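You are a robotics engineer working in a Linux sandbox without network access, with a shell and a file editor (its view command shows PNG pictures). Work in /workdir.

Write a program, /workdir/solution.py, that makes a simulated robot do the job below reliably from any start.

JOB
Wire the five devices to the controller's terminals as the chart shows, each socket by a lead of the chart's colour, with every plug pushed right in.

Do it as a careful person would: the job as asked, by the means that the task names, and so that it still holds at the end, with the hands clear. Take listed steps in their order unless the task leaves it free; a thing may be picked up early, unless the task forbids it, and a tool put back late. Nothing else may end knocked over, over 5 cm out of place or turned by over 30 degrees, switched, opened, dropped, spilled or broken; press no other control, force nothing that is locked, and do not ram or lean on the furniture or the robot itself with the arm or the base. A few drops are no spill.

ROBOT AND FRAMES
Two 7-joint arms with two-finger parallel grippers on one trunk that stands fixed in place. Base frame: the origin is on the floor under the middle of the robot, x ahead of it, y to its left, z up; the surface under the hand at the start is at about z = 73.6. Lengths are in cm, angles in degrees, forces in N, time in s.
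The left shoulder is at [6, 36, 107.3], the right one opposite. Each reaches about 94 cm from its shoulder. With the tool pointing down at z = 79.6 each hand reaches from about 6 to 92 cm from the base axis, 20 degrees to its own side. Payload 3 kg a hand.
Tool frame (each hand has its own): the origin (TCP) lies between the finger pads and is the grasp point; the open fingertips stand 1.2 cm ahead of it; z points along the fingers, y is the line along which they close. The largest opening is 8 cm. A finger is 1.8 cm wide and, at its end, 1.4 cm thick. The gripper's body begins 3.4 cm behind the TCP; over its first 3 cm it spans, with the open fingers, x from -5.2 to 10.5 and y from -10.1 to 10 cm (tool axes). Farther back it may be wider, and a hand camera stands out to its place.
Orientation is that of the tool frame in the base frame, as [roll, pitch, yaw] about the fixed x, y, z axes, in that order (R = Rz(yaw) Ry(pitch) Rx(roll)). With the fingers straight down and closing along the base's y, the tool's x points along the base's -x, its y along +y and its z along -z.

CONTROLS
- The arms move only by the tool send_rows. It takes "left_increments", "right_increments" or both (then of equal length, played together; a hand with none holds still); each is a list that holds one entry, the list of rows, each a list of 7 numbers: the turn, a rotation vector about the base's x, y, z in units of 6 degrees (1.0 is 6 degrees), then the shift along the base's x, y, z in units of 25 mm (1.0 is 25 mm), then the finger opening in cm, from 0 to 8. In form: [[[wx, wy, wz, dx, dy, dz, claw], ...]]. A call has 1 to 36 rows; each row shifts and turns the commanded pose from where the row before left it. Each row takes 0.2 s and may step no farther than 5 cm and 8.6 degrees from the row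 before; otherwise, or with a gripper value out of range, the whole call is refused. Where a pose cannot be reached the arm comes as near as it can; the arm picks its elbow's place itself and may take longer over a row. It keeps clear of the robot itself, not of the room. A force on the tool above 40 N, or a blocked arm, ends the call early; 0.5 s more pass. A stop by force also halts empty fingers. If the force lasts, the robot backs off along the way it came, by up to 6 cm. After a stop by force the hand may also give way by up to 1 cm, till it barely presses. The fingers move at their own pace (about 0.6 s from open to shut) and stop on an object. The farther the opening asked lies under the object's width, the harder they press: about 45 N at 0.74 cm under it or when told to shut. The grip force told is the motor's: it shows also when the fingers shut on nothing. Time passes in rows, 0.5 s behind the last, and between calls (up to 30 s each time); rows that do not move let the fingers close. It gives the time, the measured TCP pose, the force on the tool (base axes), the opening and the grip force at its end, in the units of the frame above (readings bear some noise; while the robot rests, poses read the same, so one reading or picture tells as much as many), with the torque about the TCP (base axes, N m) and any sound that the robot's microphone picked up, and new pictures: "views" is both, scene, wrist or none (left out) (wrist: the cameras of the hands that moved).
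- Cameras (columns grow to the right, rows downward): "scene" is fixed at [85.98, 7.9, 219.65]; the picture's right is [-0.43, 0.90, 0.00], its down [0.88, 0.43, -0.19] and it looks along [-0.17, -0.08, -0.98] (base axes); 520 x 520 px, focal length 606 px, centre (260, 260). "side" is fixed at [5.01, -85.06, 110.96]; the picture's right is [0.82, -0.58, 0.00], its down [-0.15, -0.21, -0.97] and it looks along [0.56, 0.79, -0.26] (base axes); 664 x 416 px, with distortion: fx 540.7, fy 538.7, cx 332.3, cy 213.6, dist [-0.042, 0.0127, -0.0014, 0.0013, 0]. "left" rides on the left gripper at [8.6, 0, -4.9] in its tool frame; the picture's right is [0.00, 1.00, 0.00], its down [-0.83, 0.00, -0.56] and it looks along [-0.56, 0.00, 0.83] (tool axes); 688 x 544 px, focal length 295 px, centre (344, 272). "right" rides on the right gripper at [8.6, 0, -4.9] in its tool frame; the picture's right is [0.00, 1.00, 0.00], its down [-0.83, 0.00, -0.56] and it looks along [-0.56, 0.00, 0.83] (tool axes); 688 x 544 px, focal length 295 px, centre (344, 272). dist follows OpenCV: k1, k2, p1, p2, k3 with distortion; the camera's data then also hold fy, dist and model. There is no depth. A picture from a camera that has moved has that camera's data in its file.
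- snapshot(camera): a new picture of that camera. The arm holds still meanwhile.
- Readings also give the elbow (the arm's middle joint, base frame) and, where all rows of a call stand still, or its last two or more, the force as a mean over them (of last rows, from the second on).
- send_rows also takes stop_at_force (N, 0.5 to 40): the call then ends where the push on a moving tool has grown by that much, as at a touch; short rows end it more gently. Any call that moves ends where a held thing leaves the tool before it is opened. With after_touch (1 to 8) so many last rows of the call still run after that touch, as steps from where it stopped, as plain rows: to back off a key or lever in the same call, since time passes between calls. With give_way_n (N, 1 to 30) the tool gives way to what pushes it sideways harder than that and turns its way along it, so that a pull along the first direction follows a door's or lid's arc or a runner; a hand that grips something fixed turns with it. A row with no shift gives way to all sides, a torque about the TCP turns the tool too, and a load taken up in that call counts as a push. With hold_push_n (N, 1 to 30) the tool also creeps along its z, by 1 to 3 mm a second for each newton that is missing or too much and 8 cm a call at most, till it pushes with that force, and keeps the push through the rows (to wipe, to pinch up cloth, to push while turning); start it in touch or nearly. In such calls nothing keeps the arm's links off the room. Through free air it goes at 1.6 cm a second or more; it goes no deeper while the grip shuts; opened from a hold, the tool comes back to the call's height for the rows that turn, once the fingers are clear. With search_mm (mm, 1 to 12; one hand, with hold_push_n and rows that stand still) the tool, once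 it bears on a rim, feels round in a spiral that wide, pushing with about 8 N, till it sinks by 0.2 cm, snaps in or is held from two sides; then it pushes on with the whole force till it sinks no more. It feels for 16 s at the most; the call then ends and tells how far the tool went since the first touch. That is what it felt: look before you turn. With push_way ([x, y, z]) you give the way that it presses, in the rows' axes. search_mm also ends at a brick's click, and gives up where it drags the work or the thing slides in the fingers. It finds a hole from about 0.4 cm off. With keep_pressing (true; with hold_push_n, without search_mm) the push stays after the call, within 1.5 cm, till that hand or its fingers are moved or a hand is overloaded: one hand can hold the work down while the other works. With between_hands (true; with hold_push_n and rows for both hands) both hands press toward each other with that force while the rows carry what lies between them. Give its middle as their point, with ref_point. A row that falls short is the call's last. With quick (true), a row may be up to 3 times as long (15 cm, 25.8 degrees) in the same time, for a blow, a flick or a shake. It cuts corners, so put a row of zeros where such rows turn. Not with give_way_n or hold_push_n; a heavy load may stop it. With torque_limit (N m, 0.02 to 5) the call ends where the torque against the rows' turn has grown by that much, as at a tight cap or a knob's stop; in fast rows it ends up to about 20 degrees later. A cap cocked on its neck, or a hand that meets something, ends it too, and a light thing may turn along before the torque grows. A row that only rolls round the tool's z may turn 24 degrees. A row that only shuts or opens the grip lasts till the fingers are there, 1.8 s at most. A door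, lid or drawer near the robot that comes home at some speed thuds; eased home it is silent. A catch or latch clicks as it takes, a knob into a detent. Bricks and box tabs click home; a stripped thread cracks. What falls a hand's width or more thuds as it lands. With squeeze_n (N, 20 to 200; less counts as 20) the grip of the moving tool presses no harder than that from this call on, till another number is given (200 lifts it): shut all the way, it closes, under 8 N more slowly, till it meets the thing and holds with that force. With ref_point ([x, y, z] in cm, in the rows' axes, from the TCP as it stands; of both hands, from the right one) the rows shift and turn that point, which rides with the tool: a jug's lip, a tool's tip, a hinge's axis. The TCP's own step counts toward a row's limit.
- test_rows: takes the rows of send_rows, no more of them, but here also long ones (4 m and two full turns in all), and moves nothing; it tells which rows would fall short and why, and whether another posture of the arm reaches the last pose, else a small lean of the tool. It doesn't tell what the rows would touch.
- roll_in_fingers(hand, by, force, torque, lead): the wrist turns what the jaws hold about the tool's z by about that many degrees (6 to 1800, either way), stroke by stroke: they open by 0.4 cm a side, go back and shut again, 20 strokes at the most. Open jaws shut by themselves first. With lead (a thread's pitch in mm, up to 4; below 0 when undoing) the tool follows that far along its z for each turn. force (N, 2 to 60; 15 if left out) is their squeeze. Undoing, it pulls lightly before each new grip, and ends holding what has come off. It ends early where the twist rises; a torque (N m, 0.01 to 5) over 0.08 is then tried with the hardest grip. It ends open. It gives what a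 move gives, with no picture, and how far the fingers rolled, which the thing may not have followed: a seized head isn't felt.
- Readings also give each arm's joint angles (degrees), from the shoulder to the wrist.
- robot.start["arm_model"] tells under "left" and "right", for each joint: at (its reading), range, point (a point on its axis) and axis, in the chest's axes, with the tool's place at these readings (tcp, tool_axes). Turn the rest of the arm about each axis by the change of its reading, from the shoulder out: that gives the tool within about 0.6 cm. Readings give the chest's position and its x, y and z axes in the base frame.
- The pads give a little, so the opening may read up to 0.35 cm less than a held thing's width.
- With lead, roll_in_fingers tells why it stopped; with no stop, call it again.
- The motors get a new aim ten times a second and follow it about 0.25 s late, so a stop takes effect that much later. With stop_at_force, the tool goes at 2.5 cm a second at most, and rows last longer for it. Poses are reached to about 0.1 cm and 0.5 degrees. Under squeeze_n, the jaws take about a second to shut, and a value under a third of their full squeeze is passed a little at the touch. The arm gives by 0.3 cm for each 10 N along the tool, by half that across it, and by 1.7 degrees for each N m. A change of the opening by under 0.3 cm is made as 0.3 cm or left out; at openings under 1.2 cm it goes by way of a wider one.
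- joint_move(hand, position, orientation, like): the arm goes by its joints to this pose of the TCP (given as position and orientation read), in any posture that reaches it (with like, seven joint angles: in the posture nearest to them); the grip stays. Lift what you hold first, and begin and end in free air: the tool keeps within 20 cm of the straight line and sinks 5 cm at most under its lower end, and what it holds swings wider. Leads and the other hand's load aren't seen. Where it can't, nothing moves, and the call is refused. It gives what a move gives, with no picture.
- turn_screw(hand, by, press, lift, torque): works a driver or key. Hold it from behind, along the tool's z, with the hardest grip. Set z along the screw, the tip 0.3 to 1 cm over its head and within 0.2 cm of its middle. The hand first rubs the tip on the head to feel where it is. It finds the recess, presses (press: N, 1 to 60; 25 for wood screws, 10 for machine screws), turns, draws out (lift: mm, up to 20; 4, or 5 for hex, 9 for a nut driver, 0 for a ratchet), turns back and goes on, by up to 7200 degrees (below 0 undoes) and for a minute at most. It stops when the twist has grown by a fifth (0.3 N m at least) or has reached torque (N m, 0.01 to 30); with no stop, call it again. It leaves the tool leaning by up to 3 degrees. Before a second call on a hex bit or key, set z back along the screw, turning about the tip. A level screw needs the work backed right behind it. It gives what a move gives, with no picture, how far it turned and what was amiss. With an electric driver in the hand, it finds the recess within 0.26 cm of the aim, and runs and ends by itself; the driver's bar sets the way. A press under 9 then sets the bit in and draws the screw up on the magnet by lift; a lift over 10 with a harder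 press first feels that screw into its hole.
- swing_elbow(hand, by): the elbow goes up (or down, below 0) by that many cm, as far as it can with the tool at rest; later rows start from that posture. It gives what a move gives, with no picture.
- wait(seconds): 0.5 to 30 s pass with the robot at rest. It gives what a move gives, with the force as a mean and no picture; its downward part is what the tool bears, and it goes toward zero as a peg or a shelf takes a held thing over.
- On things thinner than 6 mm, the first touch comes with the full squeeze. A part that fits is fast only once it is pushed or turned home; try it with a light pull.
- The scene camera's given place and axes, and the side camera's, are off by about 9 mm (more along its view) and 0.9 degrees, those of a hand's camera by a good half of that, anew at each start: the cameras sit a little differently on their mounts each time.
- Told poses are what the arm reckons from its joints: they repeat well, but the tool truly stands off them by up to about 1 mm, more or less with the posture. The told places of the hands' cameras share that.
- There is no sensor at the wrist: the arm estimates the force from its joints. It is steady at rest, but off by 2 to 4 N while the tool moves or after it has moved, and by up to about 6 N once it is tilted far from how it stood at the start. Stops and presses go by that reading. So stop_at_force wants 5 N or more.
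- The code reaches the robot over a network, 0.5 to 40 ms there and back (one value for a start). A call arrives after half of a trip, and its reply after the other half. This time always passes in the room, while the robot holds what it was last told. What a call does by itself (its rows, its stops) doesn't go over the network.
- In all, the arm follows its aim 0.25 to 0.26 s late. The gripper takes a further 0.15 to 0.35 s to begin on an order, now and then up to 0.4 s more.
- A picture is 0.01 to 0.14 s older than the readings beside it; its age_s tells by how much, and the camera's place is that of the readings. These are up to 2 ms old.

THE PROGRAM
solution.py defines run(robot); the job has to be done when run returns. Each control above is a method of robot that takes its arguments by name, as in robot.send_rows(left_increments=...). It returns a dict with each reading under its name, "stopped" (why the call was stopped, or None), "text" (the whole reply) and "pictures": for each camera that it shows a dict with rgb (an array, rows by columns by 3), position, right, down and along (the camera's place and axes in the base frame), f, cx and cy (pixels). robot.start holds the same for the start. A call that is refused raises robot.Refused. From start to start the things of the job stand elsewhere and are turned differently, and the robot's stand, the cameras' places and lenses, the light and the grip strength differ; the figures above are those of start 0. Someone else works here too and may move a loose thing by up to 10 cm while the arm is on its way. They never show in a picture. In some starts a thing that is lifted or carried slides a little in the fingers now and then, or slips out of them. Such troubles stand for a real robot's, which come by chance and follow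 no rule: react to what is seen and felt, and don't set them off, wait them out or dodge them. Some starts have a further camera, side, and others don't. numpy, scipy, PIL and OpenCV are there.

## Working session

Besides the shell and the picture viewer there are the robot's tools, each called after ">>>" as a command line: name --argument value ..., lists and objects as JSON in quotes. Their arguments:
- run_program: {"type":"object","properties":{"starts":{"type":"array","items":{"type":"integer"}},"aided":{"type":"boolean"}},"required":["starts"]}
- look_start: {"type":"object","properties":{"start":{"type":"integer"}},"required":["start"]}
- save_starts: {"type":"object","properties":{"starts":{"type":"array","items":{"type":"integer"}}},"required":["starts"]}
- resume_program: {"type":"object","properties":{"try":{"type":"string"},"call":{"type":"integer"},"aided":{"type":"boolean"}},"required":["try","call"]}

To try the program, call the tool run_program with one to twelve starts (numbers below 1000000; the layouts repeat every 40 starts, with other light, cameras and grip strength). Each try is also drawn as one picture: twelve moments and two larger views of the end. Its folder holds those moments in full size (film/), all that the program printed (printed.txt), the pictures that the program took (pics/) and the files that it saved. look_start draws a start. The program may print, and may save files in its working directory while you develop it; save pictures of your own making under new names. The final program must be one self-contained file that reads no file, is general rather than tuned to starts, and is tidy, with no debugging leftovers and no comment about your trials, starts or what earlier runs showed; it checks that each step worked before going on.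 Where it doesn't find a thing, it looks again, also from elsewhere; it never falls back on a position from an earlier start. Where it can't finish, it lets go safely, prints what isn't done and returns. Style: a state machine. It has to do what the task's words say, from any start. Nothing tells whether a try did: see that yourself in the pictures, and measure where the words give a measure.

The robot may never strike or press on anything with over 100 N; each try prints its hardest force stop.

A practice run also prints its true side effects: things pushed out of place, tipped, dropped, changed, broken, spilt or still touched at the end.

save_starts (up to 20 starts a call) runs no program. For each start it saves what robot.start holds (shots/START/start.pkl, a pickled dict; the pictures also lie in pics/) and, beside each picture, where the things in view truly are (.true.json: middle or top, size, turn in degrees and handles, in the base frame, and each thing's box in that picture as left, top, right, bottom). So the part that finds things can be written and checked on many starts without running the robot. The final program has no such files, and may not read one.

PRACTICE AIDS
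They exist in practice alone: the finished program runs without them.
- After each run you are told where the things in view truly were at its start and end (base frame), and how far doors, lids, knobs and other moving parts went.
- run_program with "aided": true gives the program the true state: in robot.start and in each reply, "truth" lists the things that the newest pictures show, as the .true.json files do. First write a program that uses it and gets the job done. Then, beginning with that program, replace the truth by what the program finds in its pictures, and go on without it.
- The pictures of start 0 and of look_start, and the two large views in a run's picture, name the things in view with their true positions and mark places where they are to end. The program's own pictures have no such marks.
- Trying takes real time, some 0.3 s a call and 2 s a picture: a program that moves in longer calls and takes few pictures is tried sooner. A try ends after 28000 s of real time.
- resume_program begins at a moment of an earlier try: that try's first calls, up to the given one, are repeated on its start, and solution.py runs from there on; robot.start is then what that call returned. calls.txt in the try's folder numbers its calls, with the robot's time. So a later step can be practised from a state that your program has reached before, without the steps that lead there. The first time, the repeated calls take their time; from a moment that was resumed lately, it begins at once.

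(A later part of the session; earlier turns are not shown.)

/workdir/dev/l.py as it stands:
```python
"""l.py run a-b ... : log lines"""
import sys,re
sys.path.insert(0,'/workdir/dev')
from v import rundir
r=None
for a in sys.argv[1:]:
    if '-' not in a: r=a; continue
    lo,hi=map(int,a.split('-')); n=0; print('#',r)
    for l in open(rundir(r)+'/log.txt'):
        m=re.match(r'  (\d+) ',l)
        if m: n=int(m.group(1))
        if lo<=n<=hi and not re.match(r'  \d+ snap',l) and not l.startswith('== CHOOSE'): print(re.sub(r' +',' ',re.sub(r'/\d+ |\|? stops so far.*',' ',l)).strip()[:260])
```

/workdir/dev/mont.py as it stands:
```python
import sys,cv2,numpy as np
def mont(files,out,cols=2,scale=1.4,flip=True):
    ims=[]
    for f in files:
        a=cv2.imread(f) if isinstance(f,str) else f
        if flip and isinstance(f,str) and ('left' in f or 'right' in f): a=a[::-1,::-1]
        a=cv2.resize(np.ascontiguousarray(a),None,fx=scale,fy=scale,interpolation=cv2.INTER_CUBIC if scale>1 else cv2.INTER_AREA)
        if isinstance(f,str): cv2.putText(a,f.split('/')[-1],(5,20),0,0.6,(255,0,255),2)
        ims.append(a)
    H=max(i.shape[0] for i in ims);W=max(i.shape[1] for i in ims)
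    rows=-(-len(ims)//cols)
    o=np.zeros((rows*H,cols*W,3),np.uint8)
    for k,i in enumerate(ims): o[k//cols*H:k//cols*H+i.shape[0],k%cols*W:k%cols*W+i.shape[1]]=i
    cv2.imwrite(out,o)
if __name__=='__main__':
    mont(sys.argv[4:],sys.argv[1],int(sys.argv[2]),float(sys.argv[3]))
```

>>> run_program --starts '[49,66,67,64,65,54,42,43,47,53,55,45]'

```text
start 49: the program ran to its end; ended at 1732 s after 850 calls; force stops 0; side effects: none; picture: runs/032_start49/film.png
truly, at the start (base frame, cm): red patch lead middle [44.8, 20.9, 74.3]; red plug middle [45.3, 11.1, 74.6], turned 161.0 degrees; red plug middle [48.7, 11.9, 74.6], turned 32.0 degrees; red patch lead middle [66.2, 42.7, 74.3]; red plug middle [65.6, 33.1, 74.6], turned -18.0 degrees; red plug middle [71.4, 34.4, 74.6], turned 128.0 degrees; yellow patch lead middle [53.6, 23.4, 74.9]; yellow plug middle [55.3, 17.2, 74.6], turned -21.0 degrees; yellow plug middle [58.5, 16.1, 74.6], turned -15.0 degrees; yellow patch lead middle [44.5, -19.3, 74.3]; yellow plug middle [46.6, -9.9, 74.6], turned -28.0 degrees; yellow plug middle [51.4, -11.6, 74.6], turned -32.0 degrees; green patch lead middle [48.8, 33.1, 74.3]; green plug middle [50.6, 23.4, 74.6], turned -168.0 degrees; green plug middle [53.8, 24.6, 74.6], turned 22.0 degrees; green patch lead middle [51.4, -33.9, 74.4]
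truly, at the end (base frame, cm): red patch lead middle [57.1, 17.4, 77.4]; red plug middle [64.8, 21.5, 83.9], turned -66.0 degrees; red plug middle [58.7, 20.4, 77.2], turned 103.0 degrees; red patch lead middle [55.6, 12.3, 80.7]; red plug middle [65.5, 18.0, 83.8], turned -88.0 degrees; red plug middle [61.4, 6.3, 77.2], turned 95.0 degrees; yellow patch lead middle [62.4, 2.4, 79.5]; yellow plug middle [62.0, 2.8, 77.2], turned -84.0 degrees; yellow plug middle [66.8, 11.0, 83.8], turned 100.0 degrees; yellow patch lead middle [58.0, 11.4, 77.3]; yellow plug middle [59.4, 16.9, 77.2], turned 52.0 degrees; yellow plug middle [66.1, 14.5, 83.8], turned 98.0 degrees; green patch lead middle [58.7, 5.9, 77.3]; green plug middle [67.5, 7.5, 83.8], turned -79.0 degrees; green plug middle [60.0, 13.3, 77.2], turned 108.0 degrees; green patch lead middle [58.3, -3.1, 81.0]
All ten leads are plugged in as the chart shows.
tries {'D0': 2, 'D2': 4, 'D3': 2, 'D5': 2, 'D6': 2, 'D7': 2, 'D9': 2} sounds {'snap'} clock 1731.6 gaps {'D2': 0.06, 'D5': 0.07, 'T0': -0.08, 'T6': 0.03, 'D8': 0.04, 'T3': 0.04, 'T9': -0.01, 'D1': 0.05, 'D7': 0.08, 'T2': 0.04, 'D4': 0.07, 'T5': 0.05, 'T8': 0.01, 'D0': -0.24, 'T1': 0.04, 'D3': 0.06, 'D9': 0.06, 'T4': 0.01, 'D6': 0.04, 'T7': 0.01}

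start 66: the program ran to its end; ended at 1835 s after 882 calls; force stops 0; side effects: none; picture: runs/032_start66/film.png
truly, at the start (base frame, cm): red patch lead middle [48.4, 18.2, 75.3]; red plug middle [42.6, 10.3, 75.6], turned 142.0 degrees; red plug middle [45.6, 8.8, 75.6], turned -25.0 degrees; red patch lead middle [63.9, 29.7, 75.5]; red plug middle [64.4, 19.3, 75.6], turned 9.0 degrees; red plug middle [67.5, 21.2, 75.6], turned 6.0 degrees; yellow patch lead middle [46.3, 31.8, 75.4]; yellow plug middle [43.2, 22.1, 75.6], turned 171.0 degrees; yellow plug middle [46.7, 22.2, 75.6], turned 168.0 degrees; yellow patch lead middle [27.0, -26.8, 75.2]; yellow plug middle [30.6, -16.0, 75.6], turned -25.0 degrees; yellow plug middle [35.8, -23.5, 75.6], turned -61.0 degrees; green patch lead middle [50.5, 29.9, 75.4]; green plug middle [50.1, 20.3, 75.6], turned -70.0 degrees; green plug middle [53.5, 20.3, 75.6], turned 14.0 degrees; green patch lead middle [45.4, -25.5, 75.3]
truly, at the end (base frame, cm): red patch lead middle [50.6, 10.1, 78.3]; red plug middle [59.5, 11.8, 85.0], turned -82.0 degrees; red plug middle [53.2, 12.4, 78.3], turned 89.0 degrees; red patch lead middle [48.0, 5.6, 81.3]; red plug middle [59.1, 8.2, 85.0], turned -94.0 degrees; red plug middle [51.8, -2.1, 78.3], turned 83.0 degrees; yellow patch lead middle [49.8, 4.0, 78.3]; yellow plug middle [58.8, 4.5, 85.0], turned -95.0 degrees; yellow plug middle [52.8, 8.8, 78.3], turned 83.0 degrees; yellow patch lead middle [47.4, 0.1, 82.4]; yellow plug middle [51.4, -5.8, 78.3], turned -96.0 degrees; yellow plug middle [58.4, 0.9, 85.0], turned -81.0 degrees; green patch lead middle [48.5, -1.5, 78.6]; green plug middle [58.1, -2.7, 85.0], turned -92.0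 degrees; green plug middle [52.5, 5.1, 78.3], turned 114.0 degrees; green patch lead middle [47.7, -3.7, 80.2]
All ten leads are plugged in as the chart shows.
tries {'D0': 3, 'D1': 2, 'D6': 3, 'D7': 2, 'T8': 2, 'D8': 2} sounds {'snap'} clock 1835.2 gaps {'D2': 0.01, 'D5': 0.02, 'T0': -0.01, 'T6': 0.03, 'D8': 0.02, 'T3': 0.07, 'T9': -0.01, 'D1': 0.03, 'D7': 0.04, 'T2': 0.06, 'D4': 0.03, 'T5': 0.09, 'T8': 0.03, 'D0': -0.03, 'T1': 0.04, 'D3': 0.04, 'D9': 0.03, 'T4': 0.06, 'D6': 0.04, 'T7': 0.05}

start 67: the program ran to its end; ended at 1694 s after 813 calls; force stops 0; side effects: none; picture: runs/032_start67/film.png
truly, at the start (base frame, cm): red patch lead middle [56.9, 10.1, 74.3]; red plug middle [47.3, 5.5, 74.7], turned -63.0 degrees; red plug middle [56.0, -0.6, 74.7], turned 157.0 degrees; red patch lead middle [87.8, 17.3, 74.3]; red plug middle [80.3, 10.8, 74.7], turned 54.0 degrees; red plug middle [82.9, 8.7, 74.7], turned 80.0 degrees; yellow patch lead middle [60.8, 7.7, 74.6]; yellow plug middle [58.9, -1.9, 74.7], turned -21.0 degrees; yellow plug middle [63.9, -0.8, 74.7], turned -22.0 degrees; yellow patch lead middle [42.1, -31.4, 74.3]; yellow plug middle [43.6, -21.4, 74.7], turned 169.0 degrees; yellow plug middle [49.5, -24.4, 74.7], turned 132.0 degrees; green patch lead middle [63.8, 24.1, 74.3]; green plug middle [64.2, 14.8, 74.7], turned 22.0 degrees; green plug middle [67.7, 14.5, 74.7], turned 168.0 degrees; green patch lead middle [46.9, -40.6, 74.3]
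truly, at the end (base frame, cm): red patch lead middle [61.5, 1.6, 78.1]; red plug middle [72.3, 0.5, 84.3], turned -95.0 degrees; red plug middle [65.9, 1.6, 77.4], turned -101.0 degrees; red patch lead middle [60.5, -4.6, 80.2]; red plug middle [71.6, -3.2, 84.3], turned -101.0 degrees; red plug middle [63.3, -13.0, 77.4], turned -21.0 degrees; yellow patch lead middle [61.2, -16.3, 78.7]; yellow plug middle [70.3, -10.5, 84.3], turned -107.0 degrees; yellow plug middle [62.7, -16.7, 77.4], turned -129.0 degrees; yellow patch lead middle [60.9, -6.1, 77.6]; yellow plug middle [65.2, -2.0, 77.4], turned -79.0 degrees; yellow plug middle [71.0, -6.8, 84.3], turned 79.0 degrees; green patch lead middle [58.2, -15.4, 81.2]; green plug middle [69.1, -17.9, 84.3], turned -132.0 degrees; green plug middle [62.0, -20.4, 77.4], turned 82.0 degrees; green patch lead middle [60.6, -11.6, 77.4]
All ten leads are plugged in as the chart shows.
tries {'D0': 2, 'D3': 2, 'D4': 2, 'D5': 2, 'T3': 2, 'D8': 3} sounds {'snap', 'pop'} clock 1693.9 gaps {'D2': 0.04, 'D5': -0.18, 'T0': -0.04, 'T6': 0.05, 'D8': 0.03, 'T3': 0.02, 'T9': -0.05, 'D1': 0.0, 'D7': 0.06, 'T2': 0.01, 'D4': 0.04, 'T5': 0.04, 'T8': 0.01, 'D0': 0.01, 'T1': -0.01, 'D3': 0.03, 'D9': 0.04, 'T4': -0.02, 'D6': 0.03, 'T7': 0.06}

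start 64: the program ran to its end; ended at 1680 s after 826 calls; force stops 0; side effects: none; picture: runs/032_start64/film.png
truly, at the start (base frame, cm): red patch lead middle [44.6, 21.5, 73.4]; red plug middle [43.2, 11.7, 73.7], turned 158.0 degrees; red plug middle [46.5, 11.8, 73.7], turned 14.0 degrees; red patch lead middle [58.2, 36.2, 73.5]; red plug middle [61.7, 27.4, 73.7], turned 10.0 degrees; red plug middle [64.7, 28.2, 73.7], turned 34.0 degrees; yellow patch lead middle [35.0, 24.8, 73.4]; yellow plug middle [33.4, 15.5, 73.7], turned -174.0 degrees; yellow plug middle [36.5, 14.5, 73.7], turned 142.0 degrees; yellow patch lead middle [41.2, -29.8, 73.4]; yellow plug middle [36.7, -21.0, 73.7], turned 179.0 degrees; yellow plug middle [40.0, -20.0, 73.7], turned 179.0 degrees; green patch lead middle [46.6, 32.3, 73.4]; green plug middle [45.5, 22.5, 73.7], turned -87.0 degrees; green plug middle [49.0, 22.6, 73.7], turned 14.0 degrees; green patch lead middle [52.8, -25.5, 73.4]
truly, at the end (base frame, cm): red patch lead middle [48.0, 12.4, 76.4]; red plug middle [56.4, 16.1, 83.1], turned -83.0 degrees; red plug middle [50.1, 15.3, 76.3], turned 101.0 degrees; red patch lead middle [46.5, 7.4, 80.0]; red plug middle [52.0, 0.8, 76.4], turned -89.0 degrees; red plug middle [56.9, 12.5, 83.1], turned 96.0 degrees; yellow patch lead middle [46.8, 2.3, 80.2]; yellow plug middle [57.8, 5.2, 83.1], turned -88.0 degrees; yellow plug middle [52.4, -2.8, 76.3], turned 97.0 degrees; yellow patch lead middle [49.2, 6.2, 76.3]; yellow plug middle [50.6, 11.7, 76.4], turned -73.0 degrees; yellow plug middle [57.3, 8.9, 83.1], turned 99.0 degrees; green patch lead middle [48.6, 0.9, 76.5]; green plug middle [58.3, 1.6, 83.1], turned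 -82.0 degrees; green plug middle [51.1, 8.1, 76.3], turned -103.0 degrees; green patch lead middle [47.8, -2.2, 79.3]
All ten leads are plugged in as the chart shows.
tries {'D0': 6, 'D4': 4, 'D6': 2} sounds {'snap'} clock 1679.6 gaps {'D2': 0.01, 'D5': 0.0, 'T0': -0.08, 'T6': 0.03, 'D8': 0.02, 'T3': 0.03, 'T9': -0.03, 'D1': 0.01, 'D7': 0.03, 'T2': -0.01, 'D4': -0.01, 'T5': 0.01, 'T8': -0.03, 'D0': -0.07, 'T1': -0.04, 'D3': 0.01, 'D9': 0.01, 'T4': 0.02, 'D6': 0.0, 'T7': -0.05}

start 65: the program ran to its end; ended at 2072 s after 1005 calls; force stops 0; side effects: none; picture: runs/032_start65/film.png
truly, at the start (base frame, cm): red patch lead middle [52.9, 19.3, 75.1]; red plug middle [53.6, 9.6, 75.3], turned -175.0 degrees; red plug middle [57.0, 10.0, 75.3], turned 178.0 degrees; red patch lead middle [79.9, 38.9, 75.0]; red plug middle [76.8, 30.5, 75.3], turned -10.0 degrees; red plug middle [79.7, 28.3, 75.3], turned 162.0 degrees; yellow patch lead middle [54.2, 29.7, 75.0]; yellow plug middle [51.8, 20.0, 75.3], turned 11.0 degrees; yellow plug middle [57.9, 19.9, 75.3], turned -179.0 degrees; yellow patch lead middle [36.8, -30.2, 75.1]; yellow plug middle [36.4, -19.9, 75.3], turned -22.0 degrees; yellow plug middle [33.8, -22.3, 75.3], turned -1.0 degrees; green patch lead middle [63.6, 30.1, 75.0]; green plug middle [59.9, 20.1, 75.3], turned 8.0 degrees; green plug middle [65.9, 20.7, 75.3], turned -13.0 degrees; green patch lead middle [43.5, -25.1, 75.0]
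truly, at the end (base frame, cm): red patch lead middle [60.2, 11.0, 78.5]; red plug middle [69.6, 12.3, 84.8], turned -103.0 degrees; red plug middle [63.3, 13.6, 78.0], turned -106.0 degrees; red patch lead middle [57.7, 7.5, 81.2]; red plug middle [68.8, 8.6, 84.8], turned -104.0 degrees; red plug middle [60.1, -0.8, 78.0], turned 57.0 degrees; yellow patch lead middle [59.8, 7.7, 79.7]; yellow plug middle [68.0, 5.0, 84.8], turned -106.0 degrees; yellow plug middle [62.5, 10.0, 78.0], turned 92.0 degrees; yellow patch lead middle [58.5, 2.5, 80.6]; yellow plug middle [59.3, -4.5, 78.0], turned -103.0 degrees; yellow plug middle [67.2, 1.4, 84.8], turned 78.0 degrees; green patch lead middle [53.8, -7.9, 82.4]; green plug middle [65.6, -5.9, 84.8], turned -109.0 degrees; green plug middle [58.5, -8.1, 78.0], turned 67.0 degrees; green patch lead middle [57.3, 1.0, 78.0]
All ten leads are plugged in as the chart shows.
tries {'D0': 2, 'D1': 2, 'D2': 2, 'D5': 5, 'T3': 5, 'D9': 3} sounds {'pop', 'snap'} clock 2071.6 gaps {'D2': 0.06, 'D5': 0.08, 'T0': 0.01, 'T6': 0.08, 'D8': 0.06, 'T3': 0.04, 'T9': 0.05, 'D1': 0.07, 'D7': 0.08, 'T2': 0.08, 'D4': 0.08, 'T5': 0.1, 'T8': 0.04, 'D0': 0.04, 'T1': 0.04, 'D3': 0.07, 'D9': 0.07, 'T4': 0.11, 'D6': 0.08, 'T7': 0.05}

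start 54: the program ran to its end; ended at 1605 s after 852 calls; force stops 0; side effects: none; picture: runs/032_start54/film.png
truly, at the start (base frame, cm): red patch lead middle [40.0, 8.2, 75.1]; red plug middle [35.1, 0.4, 75.4], turned -19.0 degrees; red plug middle [38.7, -2.2, 75.4], turned 147.0 degrees; red patch lead middle [63.0, 18.4, 75.1]; red plug middle [63.7, 8.5, 75.4], turned 136.0 degrees; red plug middle [67.0, 9.2, 75.4], turned 114.0 degrees; yellow patch lead middle [44.9, 5.2, 75.1]; yellow plug middle [44.4, -4.9, 75.4], turned 22.0 degrees; yellow plug middle [49.7, -3.1, 75.4], turned -142.0 degrees; yellow patch lead middle [29.5, -38.9, 75.1]; yellow plug middle [21.5, -34.4, 75.4], turned 8.0 degrees; yellow plug middle [26.6, -27.8, 75.4], turned 33.0 degrees; green patch lead middle [50.7, 16.2, 75.1]; green plug middle [45.2, 7.5, 75.4], turned -177.0 degrees; green plug middle [52.4, 5.9, 75.4], turned 169.0 degrees; green patch lead middle [35.3, -35.2, 75.1]
truly, at the end (base frame, cm): red patch lead middle [50.1, -1.4, 79.6]; red plug middle [59.3, 1.2, 85.0], turned -102.0 degrees; red plug middle [52.9, 2.5, 78.1], turned 87.0 degrees; red patch lead middle [47.0, -3.9, 81.2]; red plug middle [58.5, -2.5, 85.0], turned -103.0 degrees; red plug middle [49.8, -12.2, 78.1], turned 77.0 degrees; yellow patch lead middle [46.9, -4.2, 78.4]; yellow plug middle [57.7, -6.2, 85.0], turned -106.0 degrees; yellow plug middle [52.1, -1.2, 78.1], turned 82.0 degrees; yellow patch lead middle [45.3, -9.2, 81.8]; yellow plug middle [49.0, -15.8, 78.1], turned -100.0 degrees; yellow plug middle [56.9, -9.8, 85.0], turned 78.0 degrees; green patch lead middle [43.3, -16.4, 82.5]; green plug middle [55.4, -17.2, 85.0],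 turned -107.0 degrees; green plug middle [48.2, -19.5, 78.1], turned -103.0 degrees; green patch lead middle [46.2, -10.3, 78.4]
All ten leads are plugged in as the chart shows.
tries {'D0': 2, 'D5': 3, 'D9': 2, 'T9': 2} sounds {'pop', 'snap'} clock 1604.5 gaps {'D2': 0.09, 'D5': 0.04, 'T0': 0.0, 'T6': 0.06, 'D8': 0.04, 'T3': 0.06, 'T9': 0.01, 'D1': 0.01, 'D7': 0.04, 'T2': 0.05, 'D4': 0.05, 'T5': 0.06, 'T8': 0.05, 'D0': 0.05, 'T1': 0.02, 'D3': 0.01, 'D9': 0.02, 'T4': 0.04, 'D6': 0.06, 'T7': 0.07}

start 42: the program ran to its end; ended at 1874 s after 903 calls; force stops 0; side effects: none; picture: runs/032_start42/film.png
truly, at the start (base frame, cm): red patch lead middle [54.0, 26.4, 74.4]; red plug middle [48.6, 18.1, 74.7], turned 126.0 degrees; red plug middle [51.7, 16.8, 74.7], turned 8.0 degrees; red patch lead middle [71.6, 43.6, 74.7]; red plug middle [76.4, 34.7, 74.8], turned -48.0 degrees; red plug middle [79.3, 37.6, 74.7], turned 36.0 degrees; yellow patch lead middle [63.2, 34.7, 74.4]; yellow plug middle [59.1, 25.7, 74.7], turned 161.0 degrees; yellow plug middle [62.3, 24.8, 74.7], turned 151.0 degrees; yellow patch lead middle [51.5, -16.8, 74.4]; yellow plug middle [51.6, -6.4, 74.7], turned 148.0 degrees; yellow plug middle [55.2, -8.1, 74.7], turned 173.0 degrees; green patch lead middle [61.1, 43.3, 74.5]; green plug middle [57.0, 34.2, 74.7], turned -37.0 degrees; green plug middle [62.7, 33.6, 74.8], turned -90.0 degrees; green patch lead middle [62.6, -17.0, 74.4]
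truly, at the end (base frame, cm): red patch lead middle [63.4, 20.7, 77.4]; red plug middle [71.7, 24.1, 84.2], turned -57.0 degrees; red plug middle [65.4, 23.5, 77.4], turned 100.0 degrees; red patch lead middle [61.6, 16.0, 80.3]; red plug middle [72.1, 20.4, 84.2], turned -102.0 degrees; red plug middle [66.7, 8.9, 77.4], turned 91.0 degrees; yellow patch lead middle [61.7, 10.5, 81.3]; yellow plug middle [72.7, 13.1, 84.2], turned -87.0 degrees; yellow plug middle [67.1, 5.2, 77.4], turned -85.0 degrees; yellow patch lead middle [64.0, 14.5, 77.5]; yellow plug middle [65.7, 19.8, 77.4], turned -84.0 degrees; yellow plug middle [72.4, 16.7, 84.2], turned 83.0 degrees; green patch lead middle [63.4, 9.6, 77.4]; green plug middle [73.1, 9.4, 84.2], turned 95.0 degrees; green plug middle [66.1, 16.1, 77.4], turned 101.0 degrees; green patch lead middle [63.3, 0.4, 79.5]
All ten leads are plugged in as the chart shows.
tries {'T2': 3, 'D5': 2, 'D7': 2} sounds {'snap'} clock 1873.6 gaps {'D2': 0.07, 'D5': 0.06, 'T0': -0.01, 'T6': 0.06, 'D8': 0.06, 'T3': 0.1, 'T9': 0.01, 'D1': 0.06, 'D7': 0.05, 'T2': 0.09, 'D4': 0.07, 'T5': 0.07, 'T8': 0.03, 'D0': -0.02, 'T1': 0.1, 'D3': 0.07, 'D9': 0.04, 'T4': 0.07, 'D6': 0.06, 'T7': 0.09}

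start 43: the program ran to its end; ended at 1403 s after 704 calls; force stops 0; side effects: none; picture: runs/032_start43/film.png
truly, at the start (base frame, cm): red patch lead middle [45.6, 23.8, 74.4]; red plug middle [46.5, 14.7, 74.5], turned 8.0 degrees; red plug middle [51.5, 14.9, 74.5], turned 36.0 degrees; red patch lead middle [76.4, 42.5, 74.2]; red plug middle [72.0, 33.1, 74.5], turned -6.0 degrees; red plug middle [79.7, 32.4, 74.5], turned 175.0 degrees; yellow patch lead middle [51.1, 32.1, 74.2]; yellow plug middle [54.1, 21.9, 74.5], turned 44.0 degrees; yellow plug middle [57.3, 25.2, 74.5], turned 18.0 degrees; yellow patch lead middle [48.4, -28.0, 74.2]; yellow plug middle [43.1, -20.6, 74.5], turned 3.0 degrees; yellow plug middle [45.6, -18.0, 74.5], turned 40.0 degrees; green patch lead middle [44.0, 37.4, 74.2]; green plug middle [39.6, 28.8, 74.5], turned -172.0 degrees; green plug middle [47.5, 26.8, 74.5], turned -178.0 degrees; green patch lead middle [52.4, -20.7, 74.2]
truly, at the end (base frame, cm): red patch lead middle [54.5, 23.0, 78.0]; red plug middle [64.5, 25.6, 84.3], turned 76.0 degrees; red plug middle [58.0, 25.0, 77.3], turned 87.0 degrees; red patch lead middle [54.4, 17.3, 80.1]; red plug middle [64.9, 21.8, 84.3], turned -86.0 degrees; red plug middle [59.4, 9.9, 77.3], turned -9.0 degrees; yellow patch lead middle [56.1, 15.7, 77.3]; yellow plug middle [65.3, 18.0, 84.3], turned -87.0 degrees; yellow plug middle [58.3, 21.2, 77.3], turned 99.0 degrees; yellow patch lead middle [54.3, 10.8, 81.8]; yellow plug middle [59.8, 6.1, 77.3], turned -84.0 degrees; yellow plug middle [65.6, 14.2, 84.3], turned 94.0 degrees; green patch lead middle [55.1, 6.6, 81.0]; green plug middle [66.3, 6.7, 84.2], turned 158.0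 degrees; green plug middle [60.2, 2.3, 77.3], turned 105.0 degrees; green patch lead middle [56.3, 10.1, 77.4]
All ten leads are plugged in as the chart shows.
tries {'D0': 2} sounds {'snap'} clock 1403.0 gaps {'D2': 0.07, 'D5': 0.07, 'T0': -0.02, 'T6': 0.08, 'D8': 0.03, 'T3': 0.09, 'T9': -0.01, 'D1': 0.08, 'D7': 0.07, 'T2': 0.07, 'D4': 0.08, 'T5': 0.13, 'T8': 0.07, 'D0': 0.07, 'T1': 0.01, 'D3': 0.07, 'D9': 0.06, 'T4': 0.03, 'D6': 0.1, 'T7': 0.07}

start 47: the program ran to its end; ended at 1532 s after 759 calls; force stops 0; side effects: none; picture: runs/032_start47/film.png
truly, at the start (base frame, cm): red patch lead middle [44.5, 19.7, 75.1]; red plug middle [48.6, 10.5, 75.4], turned -63.0 degrees; red plug middle [51.9, 13.3, 75.4], turned -49.0 degrees; red patch lead middle [75.3, 36.0, 75.0]; red plug middle [68.7, 28.6, 75.3], turned -58.0 degrees; red plug middle [76.5, 26.0, 75.3], turned -165.0 degrees; yellow patch lead middle [46.7, 19.4, 75.2]; yellow plug middle [39.4, 12.5, 75.4], turned -64.0 degrees; yellow plug middle [42.3, 10.5, 75.3], turned -13.0 degrees; yellow patch lead middle [48.2, -16.2, 75.1]; yellow plug middle [55.4, -11.4, 75.3], turned 153.0 degrees; yellow plug middle [51.2, -6.4, 75.3], turned 159.0 degrees; green patch lead middle [62.1, 32.0, 75.3]; green plug middle [53.2, 29.1, 75.3], turned 129.0 degrees; green plug middle [57.7, 21.8, 75.3], turned 166.0 degrees; green patch lead middle [40.8, -27.5, 75.0]
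truly, at the end (base frame, cm): red patch lead middle [55.8, 12.4, 78.0]; red plug middle [64.6, 14.6, 84.7], turned -96.0 degrees; red plug middle [58.3, 15.0, 78.0], turned 93.0 degrees; red patch lead middle [53.8, 8.1, 80.8]; red plug middle [64.4, 11.0, 84.7], turned -179.0 degrees; red plug middle [57.5, 0.4, 78.0], turned -91.0 degrees; yellow patch lead middle [52.8, 2.9, 81.8]; yellow plug middle [64.0, 3.7, 84.7], turned 89.0 degrees; yellow plug middle [57.3, -3.2, 78.0], turned -93.0 degrees; yellow patch lead middle [54.0, 7.1, 78.5]; yellow plug middle [64.2, 7.4, 84.7], turned 91.0 degrees; yellow plug middle [58.1, 11.3, 78.0], turned -93.0 degrees; green patch lead middle [53.0, -2.0, 81.8]; green plug middle [63.7, -3.6, 84.7], turned -131.0 degrees; green plug middle [57.1, -6.9, 78.0], turned 92.0 degrees; green patch lead middle [53.8, 1.3, 78.1]
All ten leads are plugged in as the chart shows.
tries {'D1': 3, 'D2': 2, 'D3': 2} sounds {'snap'} clock 1532.2 gaps {'D2': 0.03, 'D5': 0.04, 'T0': 0.02, 'T6': 0.07, 'D8': 0.07, 'T3': 0.04, 'T9': 0.0, 'D1': -0.01, 'D7': 0.06, 'T2': 0.02, 'D4': 0.03, 'T5': 0.07, 'T8': 0.07, 'D0': -0.05, 'T1': 0.05, 'D3': 0.02, 'D9': 0.06, 'T4': 0.02, 'D6': 0.04, 'T7': 0.1}

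start 53: the program ran to its end; ended at 1360 s after 680 calls; force stops 0; side effects: none; picture: runs/032_start53/film.png
truly, at the start (base frame, cm): red patch lead middle [60.5, 27.2, 74.8]; red plug middle [57.0, 18.0, 75.2], turned 146.0 degrees; red plug middle [60.3, 17.4, 75.2], turned -7.0 degrees; red patch lead middle [73.3, 49.2, 74.8]; red plug middle [77.4, 40.7, 75.2], turned -138.0 degrees; red plug middle [80.9, 42.3, 75.2], turned -179.0 degrees; yellow patch lead middle [64.7, 35.8, 74.9]; yellow plug middle [60.0, 27.1, 75.2], turned -108.0 degrees; yellow plug middle [63.2, 26.1, 75.2], turned -20.0 degrees; yellow patch lead middle [56.6, -22.7, 74.8]; yellow plug middle [53.1, -12.6, 75.2], turned -178.0 degrees; yellow plug middle [62.1, -13.9, 75.2], turned -17.0 degrees; green patch lead middle [63.9, 48.2, 74.8]; green plug middle [57.1, 41.5, 75.2], turned 150.0 degrees; green plug middle [60.4, 38.6, 75.2], turned 152.0 degrees; green patch lead middle [72.9, -18.8, 74.8]
truly, at the end (base frame, cm): red patch lead middle [66.7, 20.4, 77.7]; red plug middle [75.0, 23.8, 84.3], turned -90.0 degrees; red plug middle [68.8, 23.3, 77.7], turned 97.0 degrees; red patch lead middle [65.0, 16.0, 80.6]; red plug middle [75.3, 20.3, 84.3], turned -84.0 degrees; red plug middle [70.1, 9.1, 77.7], turned -77.0 degrees; yellow patch lead middle [67.3, 14.5, 77.8]; yellow plug middle [75.6, 16.8, 84.3], turned -81.0 degrees; yellow plug middle [69.1, 19.7, 77.7], turned -84.0 degrees; yellow patch lead middle [65.2, 10.9, 81.3]; yellow plug middle [70.5, 5.6, 77.7], turned -94.0 degrees; yellow plug middle [76.0, 13.2, 84.3], turned 92.0 degrees; green patch lead middle [66.7, 9.0, 77.9]; green plug middle [76.3, 9.7, 84.3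], turned -88.0 degrees; green plug middle [69.5, 16.2, 77.7], turned 99.0 degrees; green patch lead middle [65.0, 3.5, 82.0]
All ten leads are plugged in as the chart shows.
tries {'D1': 3, 'D6': 2} sounds {'snap', 'thud'} clock 1359.7 gaps {'D2': 0.01, 'D5': 0.01, 'T0': -0.04, 'T6': 0.03, 'D8': 0.0, 'T3': 0.03, 'T9': 0.0, 'D1': 0.01, 'D7': 0.02, 'T2': 0.0, 'D4': 0.01, 'T5': 0.05, 'T8': -0.01, 'D0': -0.16, 'T1': -0.01, 'D3': 0.02, 'D9': 0.04, 'T4': 0.01, 'D6': -0.01, 'T7': 0.02}

start 55: the program ran to its end; ended at 1576 s after 800 calls; force stops 0; side effects: none; picture: runs/032_start55/film.png
truly, at the start (base frame, cm): red patch lead middle [43.5, 22.6, 73.8]; red plug middle [41.6, 13.1, 73.7], turned 68.0 degrees; red plug middle [44.9, 12.8, 73.7], turned 5.0 degrees; red patch lead middle [59.1, 45.7, 73.4]; red plug middle [59.6, 35.7, 73.7], turned 93.0 degrees; red plug middle [62.9, 36.5, 73.7], turned 148.0 degrees; yellow patch lead middle [34.5, 30.7, 73.4]; yellow plug middle [39.8, 22.1, 73.7], turned -138.0 degrees; yellow plug middle [42.3, 24.4, 73.7], turned -153.0 degrees; yellow patch lead middle [53.4, -18.4, 73.4]; yellow plug middle [50.9, -8.5, 73.7], turned -172.0 degrees; yellow plug middle [55.7, -10.0, 73.7], turned -175.0 degrees; green patch lead middle [48.0, 34.8, 73.4]; green plug middle [47.2, 25.0, 73.7], turned 105.0 degrees; green plug middle [50.6, 25.1, 73.7], turned 94.0 degrees; green patch lead middle [44.6, -29.3, 73.4]
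truly, at the end (base frame, cm): red patch lead middle [49.8, 18.0, 76.7]; red plug middle [58.1, 22.3, 83.5], turned -78.0 degrees; red plug middle [51.7, 21.0, 76.5], turned -80.0 degrees; red patch lead middle [48.9, 13.0, 79.4]; red plug middle [58.8, 18.5, 83.4], turned -80.0 degrees; red plug middle [54.6, 6.2, 76.5], turned 102.0 degrees; yellow patch lead middle [51.0, 11.6, 76.5]; yellow plug middle [59.6, 14.8, 83.4], turned -82.0 degrees; yellow plug middle [52.4, 17.3, 76.5], turned 104.0 degrees; yellow patch lead middle [50.9, 4.1, 78.9]; yellow plug middle [55.4, 2.5, 76.5], turned 28.0 degrees; yellow plug middle [60.3, 11.1, 83.4], turned 98.0 degrees; green patch lead middle [51.7, -2.9, 81.0]; green plug middle [61.8, 3.7, 83.4], turned -83.0 degrees; green plug middle [56.1, -1.2, 76.5], turned 99.0 degrees; green patch lead middle [51.2, 6.4, 76.6]
All ten leads are plugged in as the chart shows.
tries {'D0': 3, 'D1': 2, 'D5': 2, 'D6': 2, 'D7': 2} sounds {'snap'} clock 1575.9 gaps {'D2': 0.05, 'D5': 0.04, 'T0': -0.04, 'T6': 0.07, 'D8': 0.03, 'T3': 0.06, 'T9': 0.0, 'D1': 0.03, 'D7': 0.03, 'T2': 0.06, 'D4': 0.05, 'T5': 0.06, 'T8': -0.05, 'D0': 0.03, 'T1': 0.01, 'D3': 0.04, 'D9': 0.06, 'T4': 0.05, 'D6': 0.01, 'T7': 0.06}

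start 45: the program ran to its end; ended at 1724 s after 846 calls; force stops 0; side effects: none; picture: runs/032_start45/film.png
truly, at the start (base frame, cm): red patch lead middle [44.7, 18.4, 75.3]; red plug middle [42.9, 9.5, 75.6], turned -12.0 degrees; red plug middle [46.1, 8.4, 75.6], turned 155.0 degrees; red patch lead middle [67.9, 33.2, 75.3]; red plug middle [61.8, 25.3, 75.6], turned 49.0 degrees; red plug middle [64.8, 23.7, 75.6], turned 111.0 degrees; yellow patch lead middle [37.9, 20.0, 75.3]; yellow plug middle [33.3, 11.2, 75.6], turned 140.0 degrees; yellow plug middle [36.5, 10.1, 75.6], turned 144.0 degrees; yellow patch lead middle [47.3, -25.8, 75.3]; yellow plug middle [46.9, -15.9, 75.6], turned 153.0 degrees; yellow plug middle [50.3, -16.3, 75.6], turned 134.0 degrees; green patch lead middle [44.5, 36.6, 75.3]; green plug middle [44.6, 27.7, 75.6], turned -144.0 degrees; green plug middle [48.5, 26.7, 75.6], turned 151.0 degrees; green patch lead middle [37.1, -27.5, 75.3]
truly, at the end (base frame, cm): red patch lead middle [51.2, 9.5, 80.1]; red plug middle [58.1, 15.0, 85.3], turned 103.0 degrees; red plug middle [51.6, 14.4, 78.4], turned -89.0 degrees; red patch lead middle [48.0, 6.4, 81.5]; red plug middle [58.5, 11.3, 85.3], turned -87.0 degrees; red plug middle [53.1, -0.7, 78.4], turned -82.0 degrees; yellow patch lead middle [48.1, 1.0, 82.3]; yellow plug middle [59.3, 3.7, 85.3], turned -86.0 degrees; yellow plug middle [53.4, -4.4, 78.4], turned -109.0 degrees; yellow patch lead middle [49.9, 5.4, 78.5]; yellow plug middle [52.0, 10.6, 78.4], turned -79.0 degrees; yellow plug middle [58.9, 7.5, 85.4], turned 97.0 degrees; green patch lead middle [48.8, -4.0, 82.1]; green plug middle [60.0, -3.8, 85.3], turned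 -150.0 degrees; green plug middle [53.8, -8.2, 78.4], turned 102.0 degrees; green patch lead middle [49.5, -0.5, 78.8]
All ten leads are plugged in as the chart shows.
tries {'D0': 3, 'D1': 2} sounds {'snap'} clock 1723.8 gaps {'D2': 0.07, 'D5': 0.06, 'T0': 0.03, 'T6': 0.08, 'D8': 0.06, 'T3': 0.06, 'T9': 0.1, 'D1': 0.05, 'D7': 0.01, 'T2': 0.03, 'D4': 0.07, 'T5': 0.1, 'T8': 0.05, 'D0': 0.08, 'T1': 0.05, 'D3': 0.04, 'D9': 0.04, 'T4': 0.08, 'D6': 0.1, 'T7': 0.04}
```

```bash
cd /workdir && cp -r src tmp/src032 && python3 dev/s.py 32 | grep -E "^#|/[3-9] |UNP|SET|PUS|THUD|FORCE|FAR|T[0-9]/2|PRE REL" | grep -v "INS \* srch PRE REL" | cut -c1-130
```

```text
# 032_start42
  T2/1 FIN 146 GRAl0 149 CAR ALI 157 INS srch ALI 171 INS srch ALI 185 INS srch ALI 199 SET
  T2/2 FIN 206 GRAl0 209 CAR ALI 217 INS srch ALI 235 INS srch ALI 252 INS srch ALI 270 SET
  T2/3 FIN 277 GRAl0 280 CAR ALI 289 INS srch PRE * REL 316
# 032_start43
# 032_start45
  D0/3 CLE 55 FIN GRAr4 59 CAR ALI 68 INS srch PRE * REL 86
# 032_start47
  D1/3 CLE 123 FIN GRAl8 126 CAR ALI 136 INS PRE * REL 148
# 032_start49
  D2/3 CLE 183 FIN 185 TUGl21 188
  D2/4 CLE 201 FIN 203 GRAl18 206 CAR ALI 215 INS srch PRE * REL 227 229 233
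# 032_start53
  D1/3 CLE 118 FIN 120 GRAl13 123 CAR ALI 132 INS PRE * REL 146
  D6/2 CLE 428 FIN GRAr10 431 CAR THUD437 ALI 440 INS PRE * REL 458
# 032_start54
  D5/1 CLE 370 FIN t27 400 402 405 407 t8 GRAl15 418 FAR419 FAR421
  D5/2 CLE FAR423 430 FIN t14 TUGr17 448 t8
  D5/3 CLE 469 FIN t4 GRAl12 477 CAR ALI 487 INS PRE * REL 502
  D9/2 UNP 777 POP786 CAR ALI 794 SWE ALI 797 INS srch PRE * REL 810
  T9/2 INS 844 846 849 851 FIN
# 032_start55
  D0/3 CLE 55 FIN GRAl7 58 CAR ALI 67 INS PRE * REL 82
# 032_start64
  D0/3 CLE 57 FIN TUGl12 60
  D0/4 CLE 73 FIN 75 TUGl19 78
  D0/5 CLE 91 FIN 93 TUGl17 96
  D4/3 CLE 388 FIN 390 392 TUGl21 395
  D4/4 CLE 407 FIN 409 411 GRAl19 414 CAR ALI 425 INS PRE * REL 442
# 032_start65
  D2/2 UNP 236 POP243 CAR ALI 252 SWE ALI 255 SWE ALI 259 INS PRE * REL 276
  D5/2 UNP 494 POP502 CAR ALI 511 INS PRE * REL 528
  T3/2 FIN 531 533
  D5/3 UNP 536 POP544 CAR ALI 553 INS srch PRE * REL 568
  T3/3 FIN 571 573
  D5/4 UNP 576 POP584 CAR ALI 593 INS srch PRE * REL 606
  T3/4 FIN 609 611
  D5/5 UNP 614 POP622 CAR ALI 631 INS srch PRE * REL 644
  T3/5 FIN 647 GRAl0 651 CAR ALI 659 INS srch PRE * REL 686 688 690
  D9/3 CLE 931 FIN 933 935 GRAr16 938 CAR ALI 947 INS PRE * REL 961
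# 032_start66
  D0/3 CLE 102 FIN GRAl7 105 CAR ALI 114 INS srch PRE * REL 128
  D6/3 CLE 527 FIN GRAr13 530 CAR ALI 540 INS PRE * REL 553
  T8/1 FIN 644 GRAr0 647 CAR ALI 655 SET
  T8/2 FIN 662 GRAr0 665 CAR ALI 674 INS srch PRE * REL 686 688 690
  D8/1 CLE 692 FIN 694 GRAr17 697 CAR ALI 706 INS ALI 714 SWE ALI 717 SWE ALI 721 INS ALI 732 INS ALI 744 SET
# 032_start67
  D3/1 CLE 214 FIN 216 GRAl16 219 CAR ALI 228 INS PRE REL 249 251 NOTE 255
  D3/2 UNP 260 CAR ALI 276 SWE ALI 279 INS PRE * REL 294
  D5/2 UNP 454 POP462 CAR ALI 471 INS srch PRE * REL 486
  T3/2 FIN 488 GRAr0 491 CAR ALI 499 INS PRE * REL 516
  D8/3 CLE 686 FIN 688 GRAr17 691 CAR ALI 701 INS PRE * REL 716
```

```bash
cd /workdir && python3 dev/l.py 32.42 156-176 | cut -c1-150; python3 dev/l.py 32.42 217-228 | cut -c1-150; python3 dev/l.py 32.42 289-305 | cut -c1-150; python3 dev/v.py 32.42 4 1.3 crop=200,40,490,310 157 171 217 289 32.66:655 32.66:706 32.66:714 32.66:721 32.66:732 32.67:228 32.67:249 32.67:276
```

```text
# 32.42
156 308.1 l[-0.28 9.23 10.4 ] y-0 t-0.2 F[-2 3 1] w1.13
== ALIGN T2 try 1 off [-0.13 0. 0.28] lean -0.1 skew 0.0
FIT yellow [-0.38 9.34 10.12] y-0.2 p0.4 d [-0.23 0.11 -0. ] dy0.0 dp0.5 [0.98 0.02] c61
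FIT yellow [-0.43 9.34 10.11] y-0.2 p3.7 d [-0.28 0.11 -0.01] dy0.0 dp3.8 [0.97 0.02] c42
158 310.4 l[ 2.47 9.05 10.31] y0 t-0.4 F[-2 0 -1] w1.13
159 311.5 l[ 2.91 9.14 10.38] y0 t-0.9 F[-10 3 3] w1.13
== INSERT T2 try 1 off [0.1 0.11 0.29] lean -0.6 skew 0.0
160 312.9 l[ 3.23 9.22 10.29] y-0 t-0.8 F[-2 1 -1] w1.13 STOP asked
161 320.4 l[ 3.29 9.32 10.37] y-2 t-1.5 F[-4 -1 -1] w1.13 STOP it sank and bears again, or is held from two sides the left tool went since the first t
162 322.5 l[ 3.29 9.32 10.37] y-2 t-1.5 F[-15 1 4] w1.13
163 324.4 l[ 3.3 9.32 10.38] y-2 t-1.7 F[-17 3 2] w1.13
164 326.3 l[ 3.31 9.33 10.39] y-2 t-1.8 F[-18 1 1] w1.13
165 328.3 l[ 3.31 9.33 10.39] y-2 t-1.8 F[-21 1 2] w1.13
166 330.2 l[ 3.31 9.34 10.39] y-2 t-1.9 F[-20 1 2] w1.13
167 330.9 l[ 3.31 9.34 10.4 ] y-2 t-1.9 F[-4 0 -1] w1.13
168 333.0 l[ 0.16 9.14 10.34] y-0 t-0.5 F[ 0 1 -1] w1.12
169 334.8 l[-1.88 9.08 10.32] y0 t-0.5 F[-1 1 0] w1.12
170 336.3 l[ 0.15 9.09 10.4 ] y0 t-0.5 F[-3 2 -1] w1.12
== ALIGN T2 try 1 off [0.1 0.11 0.29] lean -0.6 skew 0.0
FIT yellow [-0.01 9.2 10.12] y0.3 p0.8 d [-0.06 -0.01 -0. ] dy0.0 dp0.7 [0.98 0.04] c89
FIT yellow [-0.07 9.19 10.09] y0.3 p6.4 d [-0.12 -0.01 -0.03] dy0.0 dp6.3 [0.97 0.04] c70
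172 338.4 l[ 2.5 9.06 10.27] y-0 t-1.2 F[-1 2 -1] w1.12
173 339.5 l[ 3.04 9.15 10.37] y0 t-1.6 F[-6 3 0] w1.15
== INSERT T2 try 1 off [0.16 0.1 0.29] lean -1.3 skew 0.0
174 340.6 l[ 3.29 9.18 10.33] y0 t-1.6 F[ 0 2 -3] w1.15 STOP asked
175 348.1 l[ 3.35 9.31 10.38] y-2 t-2.4 F[-1 2 -2] w1.15 STOP it sank and bears again, or is held from two sides the left tool went since the first to
176 350.2 l[ 3.35 9.32 10.39] y-2 t-2.6 F[-12 2 2] w1.15
# 32.42
FIT yellow [-0.13 9.37 10.06] y-0.2 p0.3 d [-0.08 0.13 0. ] dy0.0 dp0.5 [0.99 0.04] c57
FIT yellow [-0.2 9.37 10.06] y-0.2 p3.9 d [-0.15 0.13 0. ] dy0.0 dp4.1 [0.99 0.03] c48
218 439.7 l[ 2.23 9.03 10.58] y0 t-0.1 F[-3 2 -1] w1.13
219 440.9 l[ 2.84 9.17 10.48] y0 t-0.6 F[-1 0 -1] w1.13
== INSERT T2 try 2 off [-0.12 0.13 0.47] lean -0.4 skew 0.0
220 442.2 l[ 2.97 9.14 10.54] y-0 t-0.7 F[-1 1 -1] w1.13 STOP asked
221 452.4 l[ 3.49 9.34 10.57] y-2 t-2.2 F[-1 -1 0] w1.13 STOP it sank and bears again, or is held from two sides the left tool went since the first to
222 454.6 l[ 3.51 9.33 10.58] y-2 t-2.3 F[-11 1 3] w1.13
223 456.7 l[ 3.56 9.33 10.58] y-2 t-2.7 F[-18 2 3] w1.13
224 458.6 l[ 3.57 9.33 10.58] y-2 t-2.5 F[-15 0 2] w1.13
225 460.5 l[ 3.58 9.33 10.59] y-2 t-2.5 F[-23 1 3] w1.13
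226 462.5 l[ 3.58 9.33 10.59] y-2 t-2.5 F[-17 -1 0] w1.13
227 464.4 l[ 3.59 9.33 10.59] y-2 t-2.4 F[-21 1 1] w1.13
228 465.1 l[ 3.59 9.33 10.59] y-2 t-2.4 F[-5 -1 0] w1.13
# 32.42
FIT yellow [-0.25 9.33 10.1 ] y-0.2 p0.2 d [-0.19 0.12 0. ] dy0.0 dp0.2 [0.99 0.04] c58
FIT yellow [-0.3 9.33 10.09] y-0.2 p1.9 d [-0.23 0.12 -0. ] dy0.0 dp1.9 [0.99 0.03] c50
290 590.1 l[ 2.42 9.08 10.46] y0 t-0.2 F[-3 0 -1] w1.13
291 591.2 l[ 2.95 9.13 10.53] y-0 t-0.1 F[-3 1 -1] w1.13
== INSERT T2 try 3 off [0.01 0.12 0.45] lean -0.3 skew 0.0
292 592.5 l[ 3.03 9.14 10.59] y-0 t-0.1 F[-3 1 -1] w1.15 STOP asked
293 600.0 l[ 3.84 9.26 10.67] y-0 t-2.4 F[-4 2 -1] w1.15 STOP it sank and bears again, or is held from two sides the left tool went since the first to
294 602.2 l[ 3.86 9.27 10.68] y-0 t-2.7 F[-13 4 2] w1.15
295 604.4 l[ 3.89 9.26 10.7 ] y-1 t-2.6 F[-16 1 3] w1.15
296 606.3 l[ 3.93 9.25 10.71] y-1 t-2.7 F[-18 1 3] w1.15
297 608.2 l[ 3.96 9.24 10.71] y-0 t-2.6 F[-17 1 1] w1.13
298 610.1 l[ 3.98 9.25 10.72] y-0 t-2.7 F[-20 0 2] w1.13
299 610.9 l[ 3.98 9.25 10.72] y-0 t-2.8 F[-2 2 -1] w1.13
== PRESS T2 try 3 short 0.83
300 613.0 l[ 3.99 9.24 10.73] y-0 t-2.9 F[-12 3 1] w1.13
301 615.1 l[ 4.04 9.23 10.73] y-0 t-3.0 F[-21 3 4] w1.15
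302 617.2 l[ 4.13 9.24 10.74] y-1 t-3.3 F[-26 2 3] w1.15
303 619.4 l[ 4.36 9.25 10.74] y-1 t-3.2 F[-21 2 2] w1.15
304 621.5 l[ 4.53 9.25 10.75] y-0 t-3.2 F[-24 1 2] w1.15 heard: snap
305 623.6 l[ 4.59 9.24 10.74] y-1 t-2.9 F[-30 2 4] w1.15
```

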